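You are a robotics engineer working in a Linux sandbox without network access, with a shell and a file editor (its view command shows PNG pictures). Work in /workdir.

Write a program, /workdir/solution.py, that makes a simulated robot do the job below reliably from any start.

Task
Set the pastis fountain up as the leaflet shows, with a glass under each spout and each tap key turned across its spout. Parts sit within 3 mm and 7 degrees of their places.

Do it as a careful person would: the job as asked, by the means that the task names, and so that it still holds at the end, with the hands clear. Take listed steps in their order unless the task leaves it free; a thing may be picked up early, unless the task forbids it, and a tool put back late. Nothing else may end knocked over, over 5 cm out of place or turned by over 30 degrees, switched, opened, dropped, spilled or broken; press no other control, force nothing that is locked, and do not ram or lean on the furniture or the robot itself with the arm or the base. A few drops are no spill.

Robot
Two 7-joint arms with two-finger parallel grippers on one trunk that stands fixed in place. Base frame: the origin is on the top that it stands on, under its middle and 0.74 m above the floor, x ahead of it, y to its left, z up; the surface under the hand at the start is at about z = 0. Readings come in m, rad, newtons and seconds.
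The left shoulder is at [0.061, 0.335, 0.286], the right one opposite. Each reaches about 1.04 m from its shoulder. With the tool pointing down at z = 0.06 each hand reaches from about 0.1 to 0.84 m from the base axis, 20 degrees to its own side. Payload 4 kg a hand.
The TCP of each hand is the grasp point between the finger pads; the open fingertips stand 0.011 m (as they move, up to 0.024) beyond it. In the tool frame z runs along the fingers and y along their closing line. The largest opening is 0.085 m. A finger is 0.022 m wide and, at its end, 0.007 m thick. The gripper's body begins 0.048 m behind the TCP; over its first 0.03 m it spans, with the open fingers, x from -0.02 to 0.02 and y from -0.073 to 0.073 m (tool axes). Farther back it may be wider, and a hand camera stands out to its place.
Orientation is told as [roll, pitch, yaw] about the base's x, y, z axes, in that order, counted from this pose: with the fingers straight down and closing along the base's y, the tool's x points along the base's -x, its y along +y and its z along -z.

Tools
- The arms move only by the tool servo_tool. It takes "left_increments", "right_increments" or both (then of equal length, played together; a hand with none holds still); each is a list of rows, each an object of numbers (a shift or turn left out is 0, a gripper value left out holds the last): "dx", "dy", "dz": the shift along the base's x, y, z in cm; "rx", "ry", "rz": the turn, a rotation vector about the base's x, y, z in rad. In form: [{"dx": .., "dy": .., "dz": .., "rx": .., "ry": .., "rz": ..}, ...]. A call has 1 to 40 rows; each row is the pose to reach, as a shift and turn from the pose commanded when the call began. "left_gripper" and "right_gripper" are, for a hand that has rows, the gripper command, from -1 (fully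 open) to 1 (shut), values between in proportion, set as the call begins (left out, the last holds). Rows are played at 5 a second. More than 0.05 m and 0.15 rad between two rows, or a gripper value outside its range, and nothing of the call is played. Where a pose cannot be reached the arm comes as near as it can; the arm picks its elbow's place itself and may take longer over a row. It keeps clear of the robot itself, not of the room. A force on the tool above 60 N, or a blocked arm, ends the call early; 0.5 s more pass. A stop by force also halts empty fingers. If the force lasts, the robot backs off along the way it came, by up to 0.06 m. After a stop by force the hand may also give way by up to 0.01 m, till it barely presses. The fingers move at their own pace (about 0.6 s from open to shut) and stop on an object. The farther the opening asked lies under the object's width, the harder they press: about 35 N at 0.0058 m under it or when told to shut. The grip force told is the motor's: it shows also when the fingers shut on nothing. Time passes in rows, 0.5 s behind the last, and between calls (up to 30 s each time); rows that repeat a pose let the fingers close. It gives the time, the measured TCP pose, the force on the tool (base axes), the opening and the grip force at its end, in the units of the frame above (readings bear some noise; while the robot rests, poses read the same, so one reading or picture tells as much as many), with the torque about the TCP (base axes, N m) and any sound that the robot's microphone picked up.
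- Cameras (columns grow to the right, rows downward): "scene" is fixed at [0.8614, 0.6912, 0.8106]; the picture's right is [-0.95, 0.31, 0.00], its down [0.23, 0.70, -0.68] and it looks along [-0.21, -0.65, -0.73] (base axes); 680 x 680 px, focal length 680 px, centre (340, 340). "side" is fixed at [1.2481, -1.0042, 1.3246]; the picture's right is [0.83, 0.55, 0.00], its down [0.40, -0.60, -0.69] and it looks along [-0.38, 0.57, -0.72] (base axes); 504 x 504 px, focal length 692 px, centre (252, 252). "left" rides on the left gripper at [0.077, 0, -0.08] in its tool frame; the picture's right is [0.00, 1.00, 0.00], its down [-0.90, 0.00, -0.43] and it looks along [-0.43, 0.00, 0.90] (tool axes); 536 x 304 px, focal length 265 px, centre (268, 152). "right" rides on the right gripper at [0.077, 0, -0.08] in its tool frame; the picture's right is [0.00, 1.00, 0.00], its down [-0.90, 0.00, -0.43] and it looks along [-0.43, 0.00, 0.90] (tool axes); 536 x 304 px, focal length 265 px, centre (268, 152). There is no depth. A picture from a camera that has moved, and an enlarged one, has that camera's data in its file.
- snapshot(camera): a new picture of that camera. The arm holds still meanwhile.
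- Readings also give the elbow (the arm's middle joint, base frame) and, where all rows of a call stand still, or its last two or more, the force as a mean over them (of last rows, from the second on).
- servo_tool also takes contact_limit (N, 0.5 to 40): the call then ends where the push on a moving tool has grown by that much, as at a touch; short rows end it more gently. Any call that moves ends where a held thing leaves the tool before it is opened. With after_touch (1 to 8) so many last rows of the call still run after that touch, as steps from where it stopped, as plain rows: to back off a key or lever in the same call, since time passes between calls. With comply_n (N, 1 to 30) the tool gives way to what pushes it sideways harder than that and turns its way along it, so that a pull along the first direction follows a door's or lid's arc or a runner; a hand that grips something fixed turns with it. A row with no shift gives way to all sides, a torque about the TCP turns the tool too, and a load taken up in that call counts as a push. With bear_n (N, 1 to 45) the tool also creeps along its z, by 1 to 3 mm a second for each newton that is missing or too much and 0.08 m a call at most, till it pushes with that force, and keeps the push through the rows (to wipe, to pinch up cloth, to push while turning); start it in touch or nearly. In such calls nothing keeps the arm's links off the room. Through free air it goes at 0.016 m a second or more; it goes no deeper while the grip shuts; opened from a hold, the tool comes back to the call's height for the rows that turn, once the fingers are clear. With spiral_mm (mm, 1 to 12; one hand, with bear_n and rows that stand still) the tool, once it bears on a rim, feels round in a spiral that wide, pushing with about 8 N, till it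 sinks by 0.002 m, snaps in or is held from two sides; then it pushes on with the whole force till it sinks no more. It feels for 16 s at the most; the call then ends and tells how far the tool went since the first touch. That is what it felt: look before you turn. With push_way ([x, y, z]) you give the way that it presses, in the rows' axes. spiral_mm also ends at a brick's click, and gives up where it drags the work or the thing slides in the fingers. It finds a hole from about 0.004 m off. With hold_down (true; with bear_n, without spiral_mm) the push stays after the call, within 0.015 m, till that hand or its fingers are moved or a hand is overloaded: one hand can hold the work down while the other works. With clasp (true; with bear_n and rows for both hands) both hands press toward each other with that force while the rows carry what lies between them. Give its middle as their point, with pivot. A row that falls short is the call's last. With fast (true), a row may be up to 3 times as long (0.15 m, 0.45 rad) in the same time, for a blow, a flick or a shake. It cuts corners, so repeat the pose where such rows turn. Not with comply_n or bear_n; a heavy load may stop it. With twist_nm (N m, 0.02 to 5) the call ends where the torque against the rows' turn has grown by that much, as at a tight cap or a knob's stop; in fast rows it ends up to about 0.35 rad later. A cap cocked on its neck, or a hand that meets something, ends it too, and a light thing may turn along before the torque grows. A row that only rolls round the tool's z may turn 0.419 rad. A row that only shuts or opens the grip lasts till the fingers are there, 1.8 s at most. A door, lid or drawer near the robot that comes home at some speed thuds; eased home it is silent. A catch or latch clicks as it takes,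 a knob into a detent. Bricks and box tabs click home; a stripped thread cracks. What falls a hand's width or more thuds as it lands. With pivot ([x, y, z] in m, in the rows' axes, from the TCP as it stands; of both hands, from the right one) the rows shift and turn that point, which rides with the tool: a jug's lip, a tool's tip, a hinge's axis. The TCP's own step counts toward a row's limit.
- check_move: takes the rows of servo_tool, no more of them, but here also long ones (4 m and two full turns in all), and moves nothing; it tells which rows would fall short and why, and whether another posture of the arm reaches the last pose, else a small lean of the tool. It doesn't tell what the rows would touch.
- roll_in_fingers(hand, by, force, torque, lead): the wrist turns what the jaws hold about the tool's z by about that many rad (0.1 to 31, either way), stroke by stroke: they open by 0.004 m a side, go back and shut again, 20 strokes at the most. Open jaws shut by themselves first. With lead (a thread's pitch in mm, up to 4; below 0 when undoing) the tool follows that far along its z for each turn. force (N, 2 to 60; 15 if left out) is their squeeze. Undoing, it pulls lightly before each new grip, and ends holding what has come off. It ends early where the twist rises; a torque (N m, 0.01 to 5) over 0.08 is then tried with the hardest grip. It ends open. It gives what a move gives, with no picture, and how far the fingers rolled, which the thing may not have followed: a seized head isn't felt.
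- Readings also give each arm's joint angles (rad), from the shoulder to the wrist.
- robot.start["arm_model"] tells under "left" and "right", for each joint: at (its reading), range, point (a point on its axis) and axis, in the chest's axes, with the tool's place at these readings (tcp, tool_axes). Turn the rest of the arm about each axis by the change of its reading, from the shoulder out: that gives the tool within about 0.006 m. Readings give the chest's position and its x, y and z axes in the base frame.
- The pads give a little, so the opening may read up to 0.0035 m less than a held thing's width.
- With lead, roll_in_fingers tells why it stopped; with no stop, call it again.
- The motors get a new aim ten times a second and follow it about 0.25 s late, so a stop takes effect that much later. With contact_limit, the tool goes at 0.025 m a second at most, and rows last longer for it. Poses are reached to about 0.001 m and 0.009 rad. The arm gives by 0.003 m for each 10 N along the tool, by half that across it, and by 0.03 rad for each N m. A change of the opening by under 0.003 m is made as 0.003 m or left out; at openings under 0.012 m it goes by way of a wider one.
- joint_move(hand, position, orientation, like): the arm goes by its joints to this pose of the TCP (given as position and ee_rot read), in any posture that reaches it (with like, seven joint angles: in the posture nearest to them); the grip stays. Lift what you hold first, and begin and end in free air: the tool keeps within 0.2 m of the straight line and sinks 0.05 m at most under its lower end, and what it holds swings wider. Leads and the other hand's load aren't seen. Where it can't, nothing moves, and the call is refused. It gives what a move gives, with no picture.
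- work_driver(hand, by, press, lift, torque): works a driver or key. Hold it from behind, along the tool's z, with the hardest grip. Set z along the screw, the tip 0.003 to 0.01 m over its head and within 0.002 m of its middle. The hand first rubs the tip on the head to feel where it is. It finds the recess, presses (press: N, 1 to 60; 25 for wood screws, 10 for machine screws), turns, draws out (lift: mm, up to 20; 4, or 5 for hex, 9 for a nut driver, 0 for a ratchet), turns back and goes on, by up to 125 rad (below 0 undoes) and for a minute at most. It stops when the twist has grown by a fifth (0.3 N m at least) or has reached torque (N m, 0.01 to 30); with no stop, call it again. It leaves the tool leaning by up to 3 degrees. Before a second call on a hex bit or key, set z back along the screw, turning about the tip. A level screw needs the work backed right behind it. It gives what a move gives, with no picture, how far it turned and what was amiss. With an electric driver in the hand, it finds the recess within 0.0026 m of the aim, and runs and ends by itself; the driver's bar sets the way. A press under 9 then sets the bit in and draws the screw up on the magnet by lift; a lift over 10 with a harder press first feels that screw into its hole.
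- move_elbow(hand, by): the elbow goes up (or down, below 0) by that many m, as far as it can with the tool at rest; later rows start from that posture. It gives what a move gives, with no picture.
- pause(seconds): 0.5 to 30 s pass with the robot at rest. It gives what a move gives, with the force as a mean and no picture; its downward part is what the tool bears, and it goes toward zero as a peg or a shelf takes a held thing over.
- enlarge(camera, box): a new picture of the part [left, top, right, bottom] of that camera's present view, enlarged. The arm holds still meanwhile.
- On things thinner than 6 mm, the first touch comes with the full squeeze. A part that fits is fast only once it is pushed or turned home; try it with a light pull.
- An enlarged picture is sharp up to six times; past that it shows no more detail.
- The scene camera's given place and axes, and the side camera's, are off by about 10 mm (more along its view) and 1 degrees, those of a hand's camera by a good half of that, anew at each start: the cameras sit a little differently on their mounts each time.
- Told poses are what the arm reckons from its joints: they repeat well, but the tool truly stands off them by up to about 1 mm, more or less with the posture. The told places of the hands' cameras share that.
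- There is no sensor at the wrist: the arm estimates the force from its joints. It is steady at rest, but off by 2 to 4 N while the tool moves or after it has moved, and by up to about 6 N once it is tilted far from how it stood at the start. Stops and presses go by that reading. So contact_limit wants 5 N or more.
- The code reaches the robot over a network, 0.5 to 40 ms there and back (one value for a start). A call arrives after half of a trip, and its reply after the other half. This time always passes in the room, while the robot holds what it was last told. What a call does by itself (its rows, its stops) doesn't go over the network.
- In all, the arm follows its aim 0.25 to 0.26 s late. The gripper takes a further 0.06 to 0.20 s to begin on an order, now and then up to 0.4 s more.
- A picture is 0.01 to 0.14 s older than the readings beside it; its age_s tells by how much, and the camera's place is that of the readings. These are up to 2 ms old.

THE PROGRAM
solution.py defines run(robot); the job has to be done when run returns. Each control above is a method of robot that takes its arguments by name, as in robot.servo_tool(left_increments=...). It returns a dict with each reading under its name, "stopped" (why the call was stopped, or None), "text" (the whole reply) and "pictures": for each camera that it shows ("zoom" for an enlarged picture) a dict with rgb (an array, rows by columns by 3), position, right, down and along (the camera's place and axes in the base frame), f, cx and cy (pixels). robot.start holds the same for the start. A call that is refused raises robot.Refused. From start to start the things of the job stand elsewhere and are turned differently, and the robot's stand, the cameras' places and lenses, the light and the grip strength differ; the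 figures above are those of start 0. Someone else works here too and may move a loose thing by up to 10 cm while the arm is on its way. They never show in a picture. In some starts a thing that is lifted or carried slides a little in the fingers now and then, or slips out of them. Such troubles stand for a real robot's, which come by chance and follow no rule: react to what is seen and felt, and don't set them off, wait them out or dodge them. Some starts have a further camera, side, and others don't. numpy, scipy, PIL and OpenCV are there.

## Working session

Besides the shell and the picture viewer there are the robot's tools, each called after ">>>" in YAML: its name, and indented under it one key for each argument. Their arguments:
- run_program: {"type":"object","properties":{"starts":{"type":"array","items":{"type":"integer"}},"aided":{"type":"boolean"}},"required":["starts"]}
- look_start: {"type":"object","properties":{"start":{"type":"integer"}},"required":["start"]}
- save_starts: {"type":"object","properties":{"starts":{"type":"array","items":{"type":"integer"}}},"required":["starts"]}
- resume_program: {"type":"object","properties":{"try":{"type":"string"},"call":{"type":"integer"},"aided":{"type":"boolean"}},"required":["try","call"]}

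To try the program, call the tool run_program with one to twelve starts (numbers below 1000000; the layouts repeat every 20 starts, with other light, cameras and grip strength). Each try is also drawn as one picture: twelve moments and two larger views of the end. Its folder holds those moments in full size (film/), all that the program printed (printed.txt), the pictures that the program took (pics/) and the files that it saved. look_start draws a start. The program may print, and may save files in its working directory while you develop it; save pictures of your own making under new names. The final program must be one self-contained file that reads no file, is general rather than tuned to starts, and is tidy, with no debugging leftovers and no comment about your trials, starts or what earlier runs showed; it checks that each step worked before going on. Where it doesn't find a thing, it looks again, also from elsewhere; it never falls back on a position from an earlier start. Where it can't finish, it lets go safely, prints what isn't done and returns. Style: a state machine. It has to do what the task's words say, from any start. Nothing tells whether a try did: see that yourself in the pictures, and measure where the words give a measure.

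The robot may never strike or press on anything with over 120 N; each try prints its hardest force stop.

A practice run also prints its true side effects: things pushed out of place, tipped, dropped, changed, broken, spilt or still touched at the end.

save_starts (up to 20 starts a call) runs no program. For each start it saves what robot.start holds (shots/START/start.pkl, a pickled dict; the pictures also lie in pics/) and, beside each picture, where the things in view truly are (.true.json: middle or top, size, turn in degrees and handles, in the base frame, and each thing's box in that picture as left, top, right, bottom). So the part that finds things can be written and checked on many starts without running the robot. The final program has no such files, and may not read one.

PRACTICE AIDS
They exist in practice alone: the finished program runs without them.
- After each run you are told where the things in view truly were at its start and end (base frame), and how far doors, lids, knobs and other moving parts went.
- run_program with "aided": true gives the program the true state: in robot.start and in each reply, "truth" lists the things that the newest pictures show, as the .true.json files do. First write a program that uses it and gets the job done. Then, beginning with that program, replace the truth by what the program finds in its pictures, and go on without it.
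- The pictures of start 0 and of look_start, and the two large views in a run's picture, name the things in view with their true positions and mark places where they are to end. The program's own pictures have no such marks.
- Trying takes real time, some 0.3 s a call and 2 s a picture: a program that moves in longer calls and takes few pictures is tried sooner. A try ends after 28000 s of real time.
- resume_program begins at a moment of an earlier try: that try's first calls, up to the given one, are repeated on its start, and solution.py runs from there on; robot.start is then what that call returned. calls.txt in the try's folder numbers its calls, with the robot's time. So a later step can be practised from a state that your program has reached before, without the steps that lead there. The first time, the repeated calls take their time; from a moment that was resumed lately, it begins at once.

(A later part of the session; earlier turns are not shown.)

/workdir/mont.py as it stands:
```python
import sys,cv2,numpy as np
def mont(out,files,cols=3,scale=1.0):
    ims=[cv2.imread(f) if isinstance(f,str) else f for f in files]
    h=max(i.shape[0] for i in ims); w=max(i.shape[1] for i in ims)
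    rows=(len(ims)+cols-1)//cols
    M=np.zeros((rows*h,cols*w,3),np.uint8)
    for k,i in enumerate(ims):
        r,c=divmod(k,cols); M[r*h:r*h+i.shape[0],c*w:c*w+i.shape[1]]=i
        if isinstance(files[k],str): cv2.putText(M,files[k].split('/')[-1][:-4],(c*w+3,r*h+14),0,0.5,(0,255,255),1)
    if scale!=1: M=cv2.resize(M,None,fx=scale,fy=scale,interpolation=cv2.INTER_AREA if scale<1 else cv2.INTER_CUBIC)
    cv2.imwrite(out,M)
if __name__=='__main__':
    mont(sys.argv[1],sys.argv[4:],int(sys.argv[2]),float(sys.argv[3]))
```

```bash
cd /workdir && ls -la . src tmp runs && cat src/10_geom.py && cat devlib.py
```

```text
.:
total 100
drwxr-xr-x  8 agent agent  4096 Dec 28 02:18 .
drwxr-xr-x 22 root  root   4096 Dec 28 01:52 ..
-rw-r--r--  1 agent agent  3417 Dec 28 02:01 devlib.py
-rw-r--r--  1 agent agent  4494 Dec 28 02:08 dv.py
-rw-r--r--  1 agent agent  1662 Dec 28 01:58 e1.py
-rw-r--r--  1 agent agent  3296 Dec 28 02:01 e2.py
-rw-r--r--  1 agent agent  1577 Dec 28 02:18 e3.py
-rw-r--r--  1 agent agent   729 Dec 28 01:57 mont.py
drwxr-xr-x  2 agent agent  4096 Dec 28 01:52 pics
-rw-r--r--  1 agent agent  1328 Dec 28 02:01 rect.py
drwxr-xr-x  6 agent agent  4096 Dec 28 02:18 runs
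drwxr-xr-x 22 agent agent  4096 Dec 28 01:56 shots
-rw-r--r--  1 agent agent  4994 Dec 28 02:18 solution.py
drwxr-xr-x  2 agent agent  4096 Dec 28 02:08 src
drwxr-xr-x  3 agent agent  4096 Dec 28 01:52 start0
drwxr-xr-x  2 agent agent  4096 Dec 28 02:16 tmp
-rw-r--r--  1 agent agent 26888 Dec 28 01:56 truth_all.txt

runs:
total 24
drwxr-xr-x 6 agent agent 4096 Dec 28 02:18 .
drwxr-xr-x 8 agent agent 4096 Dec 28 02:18 ..
drwxr-xr-x 4 agent agent 4096 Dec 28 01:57 002_start11
drwxr-xr-x 4 agent agent 4096 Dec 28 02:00 003_start0
drwxr-xr-x 4 agent agent 4096 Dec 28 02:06 004_start0
drwxr-xr-x 4 agent agent 4096 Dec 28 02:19 005_start1

src:
total 16
drwxr-xr-x 2 agent agent 4096 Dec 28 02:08 .
drwxr-xr-x 8 agent agent 4096 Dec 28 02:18 ..
-rw-r--r-- 1 agent agent 7960 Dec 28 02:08 10_geom.py

tmp:
total 46176
drwxr-xr-x 2 agent agent    4096 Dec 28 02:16 .
drwxr-xr-x 8 agent agent    4096 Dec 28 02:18 ..
-rw-r--r-- 1 agent agent 4759640 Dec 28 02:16 a.png
-rw-r--r-- 1 agent agent 2868982 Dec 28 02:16 b.png
-rw-r--r-- 1 agent agent    2183 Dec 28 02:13 c1.py
-rw-r--r-- 1 agent agent    2555 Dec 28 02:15 c2.py
-rw-r--r-- 1 agent agent    4437 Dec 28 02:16 c3.py
-rw-r--r-- 1 agent agent 4340020 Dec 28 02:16 fit_crown.png
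-rw-r--r-- 1 agent agent 3763574 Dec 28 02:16 fit_glass.png
-rw-r--r-- 1 agent agent 4098385 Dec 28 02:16 fit_globe.png
-rw-r--r-- 1 agent agent 3003171 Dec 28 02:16 fit_key.png
-rw-r--r-- 1 agent agent 1847676 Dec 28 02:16 fit_lid.png
-rw-r--r-- 1 agent agent 1896028 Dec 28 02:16 fit_seal.png
-rw-r--r-- 1 agent agent 3349762 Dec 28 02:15 fit_stem.png
-rw-r--r-- 1 agent agent 2010713 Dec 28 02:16 fit_strainer.png
-rw-r--r-- 1 agent agent 4580671 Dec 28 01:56 m0.png
-rw-r--r-- 1 agent agent 4548361 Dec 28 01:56 m1.png
-rw-r--r-- 1 agent agent 4621664 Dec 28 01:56 m2.png
-rw-r--r-- 1 agent agent 1534109 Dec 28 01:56 m3.png
-rw-r--r-- 1 agent agent    1649 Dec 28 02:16 o1.txt
-rw-r--r-- 1 agent agent    1004 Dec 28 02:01 r1.py
import cv2
import numpy as np
from scipy import ndimage
from scipy.spatial import ConvexHull
from scipy.spatial.transform import Rotation

MM = 1e-3
UP = np.array([0.0, 0.0, 1.0])
TOOL_DOWN = np.diag([-1.0, 1.0, -1.0])


# ---------------------------------------------------------------- geometry

def unit(v):
    return v / (np.linalg.norm(v, axis=-1, keepdims=True) + 1e-12)


def turn(vector):
    return Rotation.from_rotvec(vector).as_matrix()


def turn_z(angle):
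    return turn(UP * angle)


def wrap(angle, period):
    return (angle + period / 2) % period - period / 2


class Pose:
    """A rigid placement: origin p, and axes in the columns of R."""

    def __init__(self, p=(0, 0, 0), R=None):
        self.p = np.array(p, float)
        self.R = np.eye(3) if R is None else np.array(R, float)

    def __matmul__(self, other):
        return Pose(self.apply(other.p), self.R @ other.R)

    def apply(self, points):
        return np.asarray(points) @ self.R.T + self.p

    def local(self, points):
        return (np.asarray(points) - self.p) @ self.R

    def inverse(self):
        return Pose(-self.p @ self.R, self.R.T)

    def shifted(self, by):
        return Pose(self.p + by, self.R)

    def raised(self, height):
        return self.shifted(UP * height)

    @property
    def yaw(self):
        return np.arctan2(-self.R[0, 1], self.R[1, 1])

    @property
    def tilt(self):
        return np.arccos(np.clip(self.R[2, 2], -1, 1))


def upright(p, yaw=0.0):
    return Pose(p, turn_z(yaw))


# ---------------------------------------------------------------- shapes

class Turned:
    """A body of revolution. The profile is (radius, height) in mm, counter-clockwise;
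    a third entry marks a circle that shows as an edge also where it is no outline."""

    CELL = 0.25 * MM

    def __init__(self, profile, pose=None, clear=False, spacing=2.0):
        self.profile = np.array([q[:2] for q in profile], float) * MM
        self.crease = [len(q) > 2 for q in profile]
        self.pose, self.clear, self.spacing = pose or Pose(), clear, spacing * MM
        step = np.roll(self.profile, -1, 0) - self.profile
        self.normals = unit(np.c_[step[:, 1], -step[:, 0]])
        self.counts = np.ceil(np.linalg.norm(step, axis=1) / self.spacing).astype(int)
        self.rounds = 4 * np.ceil(self.profile[:, 0] * np.pi / 2 / self.spacing).astype(int)
        self.low = np.array([0.0, self.profile[:, 1].min()]) - 4 * self.CELL
        cells = (self.profile - self.low) / self.CELL
        cells[self.profile[:, 0] == 0, 0] = -4
        mask = np.zeros(np.ceil(cells.max(0))[::-1].astype(int) + 4, np.uint8)
        cv2.fillPoly(mask, [np.round((cells - 0.5) * 16).astype(np.int32)], 1, shift=4)
        self.mask = ndimage.distance_transform_edt(mask) > 2.1

    def inside(self, points):
        q = self.pose.local(points)
        col = (np.hypot(q[..., 0], q[..., 1]) - self.low[0]) / self.CELL
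        row = (q[..., 2] - self.low[1]) / self.CELL
        return self.mask[np.clip(row, 0, self.mask.shape[0] - 1).astype(int),
                         np.clip(col, 0, self.mask.shape[1] - 1).astype(int)]

    def edges(self, eye):
        """Points and tangents along the body's edges, and which of them show from the eye."""
        eye = self.pose.local(eye)
        reach, bearing = np.hypot(eye[0], eye[1]), np.arctan2(eye[1], eye[0])
        points, tangents, shown = [], [], []
        for i, (r, z) in enumerate(self.profile):
            if self.rounds[i]:
                a = (np.arange(self.rounds[i]) + 0.5) * 2 * np.pi / self.rounds[i]
                sight = np.c_[reach * np.cos(a - bearing) - r, np.full(len(a), eye[2] - z)]
                before, after = sight @ self.normals[i - 1] > 0, sight @ self.normals[i] > 0
                points.append(np.c_[r * np.cos(a), r * np.sin(a), np.full(len(a), z)])
                tangents.append(np.c_[-np.sin(a), np.cos(a), np.zeros(len(a))])
                shown.append((before != after) | (self.crease[i] & (before | self.clear)))
            r2, z2 = self.profile[(i + 1) % len(self.profile)]
            out, up = self.normals[i]
            if abs(out) > 1e-6 and max(r, r2) > 0:
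                cosine = (r - up * (eye[2] - z) / out) / (reach + 1e-9)
                t = ((np.arange(self.counts[i]) + 0.5) / self.counts[i])[:, None]
                for side in (-1, 1):
                    a = bearing + side * np.arccos(np.clip(cosine, -1, 1))
                    ends = np.array([[q * np.cos(a), q * np.sin(a), h] for q, h in ((r, z), (r2, z2))])
                    points.append(ends[0] + t * (ends[1] - ends[0]))
                    tangents.append(np.tile(unit(ends[1] - ends[0]), (len(t), 1)))
                    shown.append(np.full(len(t), abs(cosine) < 1 and out > 0))
        return self.pose.apply(np.vstack(points)), np.vstack(tangents) @ self.pose.R.T, np.concatenate(shown)


class Block:
    """A convex body from its corners in mm."""

    clear = False

    def __init__(self, corners, creases=True, spacing=1.5):
        corners = np.array(corners, float) * MM
        hull = ConvexHull(corners)
        self.planes, self.creases = hull.equations, creases
        points, tangents, faces = [], [], []
        for i, simplex in enumerate(hull.simplices):
            for k, j in enumerate(hull.neighbors[i]):
                if j > i and self.planes[i, :3] @ self.planes[j, :3] < 0.999:
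                    a, b = corners[np.delete(simplex, k)]
                    count = int(np.linalg.norm(b - a) / (spacing * MM))
                    for n in range(count):
                        points.append(a + (b - a) * (n + 1) / (count + 1))
                        tangents.append(unit(b - a))
                        faces.append((i, j))
        self.points, self.tangents, self.faces = np.array(points), np.array(tangents), np.array(faces)

    def inside(self, points):
        return (points @ self.planes[:, :3].T + self.planes[:, 3]).max(-1) < -0.3 * MM

    def edges(self, eye):
        facing = (self.planes[:, :3] @ eye + self.planes[:, 3] > 0)[self.faces].sum(1)
        return self.points, self.tangents, (facing == 1) | (self.creases & (facing == 2))


def box(xs, ys, zs):
    return [(x, y, z) for x in xs for y in ys for z in zs]


class Shape:
    """A part made of bodies; its origin is the middle of its underside."""

    def __init__(self, *bodies):
        self.bodies = bodies
        points = self.edges(np.array([1.0, 0.0, 0.0]))[0]
        self.low, self.high = points.min(0), points.max(0)
        self.middle = (self.low + self.high) / 2
        self.radius = np.linalg.norm(points - self.middle, axis=1).max()

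    def edges(self, eye):
        return [np.concatenate(column) for column in zip(*(body.edges(eye) for body in self.bodies))]

    def hides(self, points, eye):
        """Which of the points lie behind the opaque bodies, seen from the eye."""
        hidden = np.zeros(len(points), bool)
        way = unit(eye - points)
        with np.errstate(divide="ignore", invalid="ignore"):
            walls = np.array([(self.low - points) / way, (self.high - points) / way])
        enter = np.maximum(walls.min(0).max(1), 0.5 * MM)
        leave = np.minimum(walls.max(0).min(1), np.linalg.norm(eye - points, axis=1))
        hit = np.flatnonzero(leave > enter)
        if len(hit):
            steps = np.linspace(0, 1, int(np.clip((leave - enter)[hit].max() / (0.6 * MM), 4, 150)))
            along = enter[hit, None] + (leave - enter)[hit, None] * steps
            probes = points[hit, None] + along[..., None] * way[hit, None]
            for body in self.bodies:
                if not body.clear:
                    hidden[hit] |= body.inside(probes).any(1)
        return hidden

    def seen_from(self, eye):
        points, tangents, shown = self.edges(eye)
        points, tangents = points[shown], tangents[shown]
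        keep = ~self.hides(points, eye)
        return points[keep], tangents[keep]
import numpy as np, pickle, cv2
from scipy.spatial.transform import Rotation as Rot
R0=np.diag([-1.,1,-1])
def rz(a): return Rot.from_euler('z',a).as_matrix()
def down(yaw,tilt=0.): return rz(yaw)@Rot.from_euler('y',tilt).as_matrix()@R0
def proj(p,X):
    d=np.array(X)-p['position']
    z=d@p['along']
    return np.array([p['cx']+p['f']*(d@p['right'])/z,p['cy']+p['f']*(d@p['down'])/z])
class Dev:
    def __init__(s,robot):
        s.robot=robot; s.r=robot.start; s.log=[]; s.truth=robot.start.get('truth')
    def take(s,r):
        if 'left_position' in r: s.r=r
        if r.get('truth'): s.truth=r['truth']
        if r.get('stopped'): print('STOPPED',r['stopped'])
        for l in r['text'].split('\n'):
            if not any(l.startswith(k) for k in ('t:','left_','right_','chest','taken')) and 'joints allow' not in l and 'times; it' not in l: print('   |',l)
        return r
    def pos(s,h): return np.array(s.r[h+'_position'])
    def R(s,h): return Rot.from_euler('xyz',s.r[h+'_ee_rot']).as_matrix()@R0
    def show(s,h,tag=''):
        r=s.r; print(tag,'t',r['t'],h,r[h+'_position'],r[h+'_ee_rot'],'F',r[h+'_wrist_force'],'T',r[h+'_torque'],'w',r[h+'_width'],r[h+'_grasp_force'],'q',r[h+'_joint angles'])
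    def move(s,h,p=None,R=None,step=0.035,astep=0.13,hold=0,grip=None,**kw):
        p0,Ra=s.pos(h),s.R(h)
        d=np.zeros(3) if p is None else np.array(p)-p0
        w=np.zeros(3) if R is None else Rot.from_matrix(R@Ra.T).as_rotvec()
        n=int(max(1,np.ceil(np.linalg.norm(d)/step),np.ceil(np.linalg.norm(w)/astep)))
        rows=[dict(zip(('dx','dy','dz','rx','ry','rz'),map(float,np.r_[d*100,w]*min(1,(i+1)/n)))) for i in range(n+hold)]
        a={h+'_increments':rows}
        if grip is not None: a[h+'_gripper']=float(grip)
        return s.take(s.robot.servo_tool(**a,**kw))
    def grip(s,h,w,n=5):
        return s.take(s.robot.servo_tool(**{h+'_increments':[{'dz':0}]*n,h+'_gripper':float(np.clip(1-2*w/0.085,-1,1))}))
    def snap(s,c,tag=''):
        r=s.take(s.robot.snapshot(camera=c)); p=r['pictures'][c]
        s.log.append(dict(p,cam=c,tag=tag,truth=r.get('truth'),state={k:v for k,v in s.r.items() if k not in('pictures','truth','text')})); return p
    def zoom(s,c,p,X,half,tag='',aspect=None):
        u=proj(p,X); H,W=p['rgb'].shape[:2]
        hv=half*p['f']/((np.array(X)-p['position'])@p['along']); hu=hv*(aspect or 1)
        box=[max(0,u[0]-hu),max(0,u[1]-hv),min(W,u[0]+hu),min(H,u[1]+hv)]
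        try: r=s.take(s.robot.enlarge(camera=c,box=[int(round(b)) for b in box]))
        except s.robot.Refused as e: print('refused',e); return
        z=r['pictures']['zoom']
        s.log.append(dict(z,cam=c,tag=tag,box=box,truth=r.get('truth'),state={k:v for k,v in s.r.items() if k not in('pictures','truth','text')})); return z
    def save(s): pickle.dump(s.log,open('log.pkl','wb'))
    def things(s,name,T=None): return [t for t in (T or s.truth) if t['name']==name]
def tipext(w):
    s=(w/2-0.005)/0.057
    return 0.024-0.013*(1-np.sqrt(1-s*s))/0.247
def rx(a): return Rot.from_euler('x',a).as_matrix()
def eul(R): return [float(v) for v in Rot.from_matrix(R@R0.T).as_euler('xyz')]
GR={'fountain stem':(0.0115,0.091,0.03),'pastis glass':(0.052,0.062,0.07),'tap crown':(0.041,0.013,0.06),'tap key':(0.008,0.023,0.03),
    'red seal':(0.042,0.0,0.06),'glass globe':(0.056,0.099,0.075),'ice strainer':(0.054,0.0315,0.072),'fountain lid':(0.016,0.024,0.035)}
```

```bash
cd /workdir && cat dv.py && cat tmp/c3.py && cat e3.py
```

```text
"""development helpers for measuring the parts"""
exec(open('/workdir/src/10_geom.py').read())
import pickle
from scipy.optimize import least_squares
from mont import mont
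class V:
    def __init__(s,l):
        s.l=l; s.rgb=l['rgb']; s.f,s.c=l['f'],np.array([l['cx'],l['cy']])
        U,_,Vt=np.linalg.svd(np.c_[l['right'],l['down'],l['along']]); s.told=Pose(l['position'],U@Vt); s.pose=s.told
        s.img=cv2.GaussianBlur(s.rgb.astype(np.float32),(0,0),0.6); s.cam=l.get('cam'); s.k=np.zeros(2)
    def mount(s,m):
        s.pose=s.told@Pose(m[:3],turn(m[3:6])); s.k=m[6:8] if len(m)>6 else np.zeros(2); return s
    def project(s,X):
        q=s.pose.local(X); u=q[...,:2]/q[...,2:]
        return s.c+s.f*(1+s.k[0])*u*(1+s.k[1]*(u*u).sum(-1,keepdims=True))
    def tool(s,h=None):
        h=h or s.cam; st=s.l['state']
        return Pose(st[h+'_position'],Rotation.from_euler('xyz',st[h+'_ee_rot']).as_matrix()@TOOL_DOWN)
def measure(v,X,T,w):
    u=v.project(X); t=unit(v.project(X+T*1e-4)-u); n=np.c_[-t[:,1],t[:,0]]
    s=np.arange(-w-1.5,w+1.51,0.5)
    G=u[:,None,None]+s[None,:,None,None]*n[:,None,None]+np.array([-1.5,0,1.5])[None,None,:,None]*t[:,None,None]-0.5
    G=G.astype(np.float32).reshape(len(u),-1,2)
    I=cv2.remap(v.img,G[...,0],G[...,1],cv2.INTER_LINEAR,borderMode=cv2.BORDER_REPLICATE).reshape(len(u),len(s),3,3).mean(2)
    g=np.linalg.norm(I[:,2:]-I[:,:-2],axis=-1); s=s[1:-1]
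    pk=(g[:,1:-1]>=g[:,:-2])&(g[:,1:-1]>g[:,2:])
    sc=np.where(pk,g[:,1:-1]*np.exp(-0.5*(s[1:-1]/(0.6*w))**2),0)
    k=sc.argmax(1)+1; i=np.arange(len(u)); a,b,c=g[i,k-1],g[i,k],g[i,k+1]
    d=s[k]+0.5*0.5*(a-c)/np.minimum(a-2*b+c,-1e-6)
    H,W=v.rgb.shape[:2]
    ok=(sc.max(1)>2)&(u>3).all(1)&(u[:,0]<W-3)&(u[:,1]<H-3)
    return u+d[:,None]*n,n,np.where(ok,b/(b+12),0)
def hand_shape(w):
    sn=(w/2-0.005)/0.057; e=(0.024-0.013*(1-np.sqrt(1-sn*sn))/0.247)*1000; w*=500
    B=[]
    for s in (-1,1):
        B.append(Block(box((-12,12),(s*(w-1),s*(w+9)),(e-39,e+1)),spacing=8))
        B.append(Block(box((-9,9),(s*(w+6),s*(w+16)),(e-45,e-4)),spacing=8))
        B.append(Block(box((-20,20),(s*(w+1),s*(w+22)),(e-38,))+box((-20,20),(s*5,s*74),(-50,)),spacing=8))
    return Shape(*B)
def bundle(P,free,scene,windows=(8,5,3,2,2),prior={},verbose=True,fingers=True):
    """P: dict of arrays; scene(P) -> list of (view, shape, pose) with the views' mounts set"""
    def get(): return np.concatenate([np.atleast_1d(P[k]).astype(float) for k in free])
    def put(x):
        i=0
        for k in free:
            n=np.size(P[k]); P[k]=x[i:i+n].copy() if np.ndim(P[k]) else x[i]; i+=n
    P0={k:np.copy(P[k]) for k in prior}
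    for w in windows:
        obs=[]
        for v,sh,ps in scene(P):
            eye=ps.local(v.pose.p); X,T,sw=sh.edges(eye); idx=np.flatnonzero(sw); idx=idx[~sh.hides(X[idx],eye)]
            if fingers and v.cam in('left','right'):
                for h in ('left','right'):
                    tl=v.tool(h); idx=idx[~hand_shape(v.l['state'][h+'_width']).hides(tl.local(ps.apply(X[idx])),tl.local(v.pose.p))]
            q,n,wt=measure(v,ps.apply(X[idx]),T[idx]@ps.R.T,w); k=wt>0
            obs.append((idx[k],q[k],n[k],wt[k],len(X)))
        def res(x):
            put(x); r=[]
            for (v,sh,ps),(idx,q,n,wt,N) in zip(scene(P),obs):
                X=sh.edges(ps.local(v.pose.p))[0]; assert len(X)==N
                r.append(((v.project(ps.apply(X[idx]))-q)*n).sum(1))
            return np.concatenate(r)
        x=get(); wt=np.concatenate([o[3] for o in obs]); r=res(x)
        J=np.stack([(res(x+1e-5*e)-r)/1e-5 for e in np.eye(len(x))],1); put(x)
        pw=np.concatenate([np.ones(np.size(P[k]))/np.square(prior[k]) if k in prior else np.full(np.size(P[k]),1e-4) for k in free])
        x0=np.concatenate([np.atleast_1d(P0[k] if k in prior else P[k]).astype(float) for k in free])
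        d=np.zeros(len(x))
        for it in range(15):
            e=r+J@d; W=wt/(1+(e/(0.25*w))**2)
            d=np.linalg.solve(J.T@(W[:,None]*J)+np.diag(pw),-J.T@(W*r)-pw*(x-x0))
        put(x+d)
        if verbose: print('w',w,'n',len(r),'med',np.median(np.abs(e)).round(3))
    return obs
def draw(v,sh,ps,scale=2,im=None,col=(0,255,0)):
    if im is None: im=cv2.resize(v.rgb[...,::-1],None,fx=scale,fy=scale,interpolation=cv2.INTER_CUBIC)
    X,T=sh.seen_from(ps.local(v.pose.p))
    for u in v.project(ps.apply(X))*scale-0.5:
        if np.abs(u).max()<1e4: cv2.circle(im,tuple(np.round(u*16).astype(int)),14,col,-1,cv2.LINE_AA,4)
    return im
import sys; sys.path.insert(0,'.'); sys.path.insert(0,'tmp')
from c2 import *
np.set_printoptions(precision=2,suppress=True,linewidth=200)
L0=pickle.load(open('runs/003_start0/log.pkl','rb'))
def rod(a,b,r):
    a,b=np.array(a,float),np.array(b,float); z=unit(b-a); x=unit(np.cross(z,[0.3,0.7,0.1])); n=np.linalg.norm(b-a)
    return Turned([(0,0),(r,0),(r,n),(0,n)],Pose(a*MM,np.c_[x,np.cross(z,x),z]))
def stem(g):
    return Shape(Turned([(0,0),(g[0],0,1),(g[0],g[1]),(g[2],g[3]),(g[4],g[5]),(g[6],g[7]-1),(g[8],g[7]),(g[6],g[7]+1),(g[6],g[9]-1),(g[8],g[9]),(g[6],g[9]+1),(g[10],g[11]),(g[12],g[13]),(g[12],g[14],1),(0,g[14])]),Block(box((-g[15],g[15]),(-g[15],g[15]),(g[14],102))))
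def glass(g):
    return Shape(Turned([(0,0),(g[0],0),(g[1],1.5),(g[2],g[3]),(g[4],g[5]-.7,1),(g[4]+.15,g[5]+.7,1),(g[6],74,1),(g[7],74,1),(g[8],g[9],1),(0,g[9])],clear=True))
def globe(g):
    a,b,zc,rn,ri,rc,hc,rh,rb,p=g
    t=np.linspace(-np.arccos(rc/a),np.arccos(rn/a),17)
    return Shape(Turned([(rh,0),(rc,0),(rc,hc,1),(rh,hc,1)]),Turned([(0,hc)]+[(a*np.cos(q)+p*np.sin(2*q)**2,zc+b*np.sin(q)) for q in t]+[(rn,110,1),(ri,110,1),(ri,95),(0,95)],clear=True))
def crown(g):
    B=[Turned([(0,0),(g[0],0),(g[1],g[2]),(g[1],g[3]),(g[4],g[5]),(g[4],g[6],1),(g[7],g[6]),(g[7],g[8]),(g[9],46,1),(0,46)])]
    for k in range(4):
        d=turn_z(np.pi/4+k*np.pi/2)[:,0]
        B+=[Turned([(0,g[12]),(g[11],g[12]),(g[11],g[13],1),(g[14],g[13],1),(5,g[13]-3),(5,8),(0,8)],Pose(d*g[10]*MM)),rod(d*17+UP*g[15],d*53+UP*g[15],g[16]),rod(d*67+UP*g[15],d*g[17]+UP*g[18],g[19]),rod(d*g[20]+UP*g[21],d*g[22]+UP*5,g[19])]
    return Shape(*B)
def key(g):
    return Shape(Turned([(0,0),(g[0],0),(g[1],g[2]),(g[1],g[3]),(g[4],g[3]),(g[4],g[5]),(0,g[5]+.5)],spacing=1.1),Block([(s*x,y,z) for s in(-1,1) for x,z in ((g[6],g[5]),(g[7],g[8]),(g[9],g[11])) for y in(-g[10],g[10])],creases=False,spacing=1.37))
def seal(g): return Shape(Turned([(g[0],0,1),(g[1],0,1),(g[1],g[2],1),(g[0],g[2],1)]))
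def strainer(g): return Shape(Turned([(0,0),(g[0],0),(g[1],g[2]),(g[1],g[3]),(g[4],g[3]),(g[4],g[5]),(g[6],g[5]),(g[6],41,1),(g[7],41,1),(g[7],g[8]),(g[9],g[8]),(g[9],g[10]),(0,g[10])]))
def lid(g): return Shape(Turned([(0,0),(g[0],0),(g[1],g[2]),(g[1],g[3]),(g[4],g[3]),(g[4],g[5]),(g[6],g[7]),(4,g[8]),(4,g[9]),(g[10],g[9]+1),(g[10],g[11]),(g[12],35),(0,35)]))
D={'stem':(stem,[22,3,14,25,8,30,12,40,13,56,7,77,14,86,89,5.8],'fountain stem',0),
'glass':(glass,[18,19,19.2,10,22.2,34,26,24,16.8,12],'pastis glass',0),
'globe':(globe,[55,44.5,56,28,25.2,22.5,16,9.6,19,0],'glass globe',0),
'crown':(crown,[16,19,4,15,21,22,24.5,9,42,7,60,9.3,5,24,6.8,14,3.7,76,13,3,78,11.5,80],'tap crown',0),
'key':(key,[3.5,4.7,2.5,16,8,18.7,5.5,13,28,12,3.1,37],'tap key',1),
'seal':(seal,[9.7,21,5],'red seal',0),
'strainer':(strainer,[21,24.3,5,28,28.5,30,27,25,30,22.5,3],'ice strainer',0),
'lid':(lid,[22.5,24.3,3,7,29,9,20,15.5,19,24,8,33,6],'fountain lid',0)}
def run(name):
    fn,g0,full,_=D[name]; items=[]
    for i,l in enumerate(L):
        if l['tag'] in(full+' side',full+' held') and ('box' in l or name=='crown'):
            v,b,ps=view(i); items.append((v,ps,tuple(l['state']['t']*np.ones(1))))
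    for l in L0:
        if l['tag']==name and 'box' in l:
            v=V(l); v.mount(M[v.cam]); ts=[t for t in l['truth'] if t['name']==full]; t=min(ts,key=lambda t:np.linalg.norm(v.project(np.array(t['centre']))-[268,152]))
            items.append((v,upright([*t['centre'][:2],t['foot_top_z'][0]],np.radians(t['yaw'])),None))
    P=dict(g=np.array(g0,float)); pr=dict(g=0.4)
    for i,it in enumerate(items): P[f'p{i}']=np.zeros(6); pr[f'p{i}']=[.002,.002,.001 if it[2] else .0003]+([.01]*3 if it[2] else [.001,.001,.02])
    cache={}
    def scene(P):
        k=P['g'].tobytes()
        if k not in cache:
            s=fn(P['g'])
            if cache:
                for a,b in zip(s.bodies,next(iter(cache.values())).bodies):
                    if isinstance(a,Turned): a.counts,a.rounds=b.counts,b.rounds
            cache[k]=s
        return [(v,cache[k],Pose(ps.p+P[f'p{i}'][:3],turn(P[f'p{i}'][3:])@ps.R)) for i,(v,ps,_) in enumerate(items)]
    fp=[k for k in P if k!='g']
    bundle(P,fp,scene,(10,6,4),pr,verbose=False)
    bundle(P,fp+['g'],scene,(4,3,2.5,2,2),pr,verbose=False)
    print(name,P['g']); 
    for k in fp: print('    ',P[k]*1000)
    S=scene(P); mont(f'tmp/fit_{name}.png',[draw(*s) for s in S][-6:],2,0.95)
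for n in sys.argv[1:]: run(n)
def run(robot):
    D=Dev(robot); h='right'
    D.move('left',[0.5,0.4,0.3],down(0))
    def err(p,R,tag):
        e=(D.pos(h)-p)*1000; w=Rot.from_matrix(D.R(h)@R.T).as_rotvec()*1000; tip=(D.pos(h)+D.R(h)[:,2]*0.115-p-R[:,2]*0.115)*1000
        print(tag,'t',D.r['t'],'e',e.round(1),'w',w.round(0),'tip',tip.round(2),'F',D.r[h+'_wrist_force'])
    for p,yaw in (([0.6,0.05,0.17],0.1),([0.55,0.03,0.17],-0.2),([0.65,0.0,0.18],-2.3)):
        p=np.array(p); R=down(yaw)
        D.move(h,p+[0.03,0,0.05],R,hold=2); err(p+[0.03,0,0.05],R,'sight')
        D.move(h,p+[0,0,0.01],R,hold=2,step=0.02); err(p+[0,0,0.01],R,'above')
        D.move(h,p,R,hold=2,step=0.003); err(p,R,'first')
        D.take(robot.pause(seconds=1.5)); err(p,R,'paused')
        for i in range(5):
            D.move(h,p,R,hold=1); err(p,R,'corr')
        for i in range(1,5):
            D.take(robot.servo_tool(right_increments=[dict(dz=-0.1),dict(dz=-0.2)],contact_limit=6)); err(p-[0,0,0.002*i],R,'down')
        for i in range(1,6):
            D.take(robot.servo_tool(right_increments=[dict(dx=0.02)])); err(p-[0,0,0.008],R,'dx .2')
        for i in range(1,6):
            D.take(robot.servo_tool(right_increments=[dict(dy=-0.02)])); err(p-[0,0,0.008],R,'dy -.2')
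        for i in range(1,3):
            D.take(robot.servo_tool(right_increments=[dict(dy=0)])); err(p-[0,0,0.008],R,'zero')
    print(robot.check_move(right_increments=[dict(dx=20,dz=10)]))
    print(D.r['text'])
    for w in (0.06,0.03,0.02,0.014,0.0):
        r=D.grip(h,w,1); print(w,r['t'],r['right_width'],r['right_grasp_force'])
```

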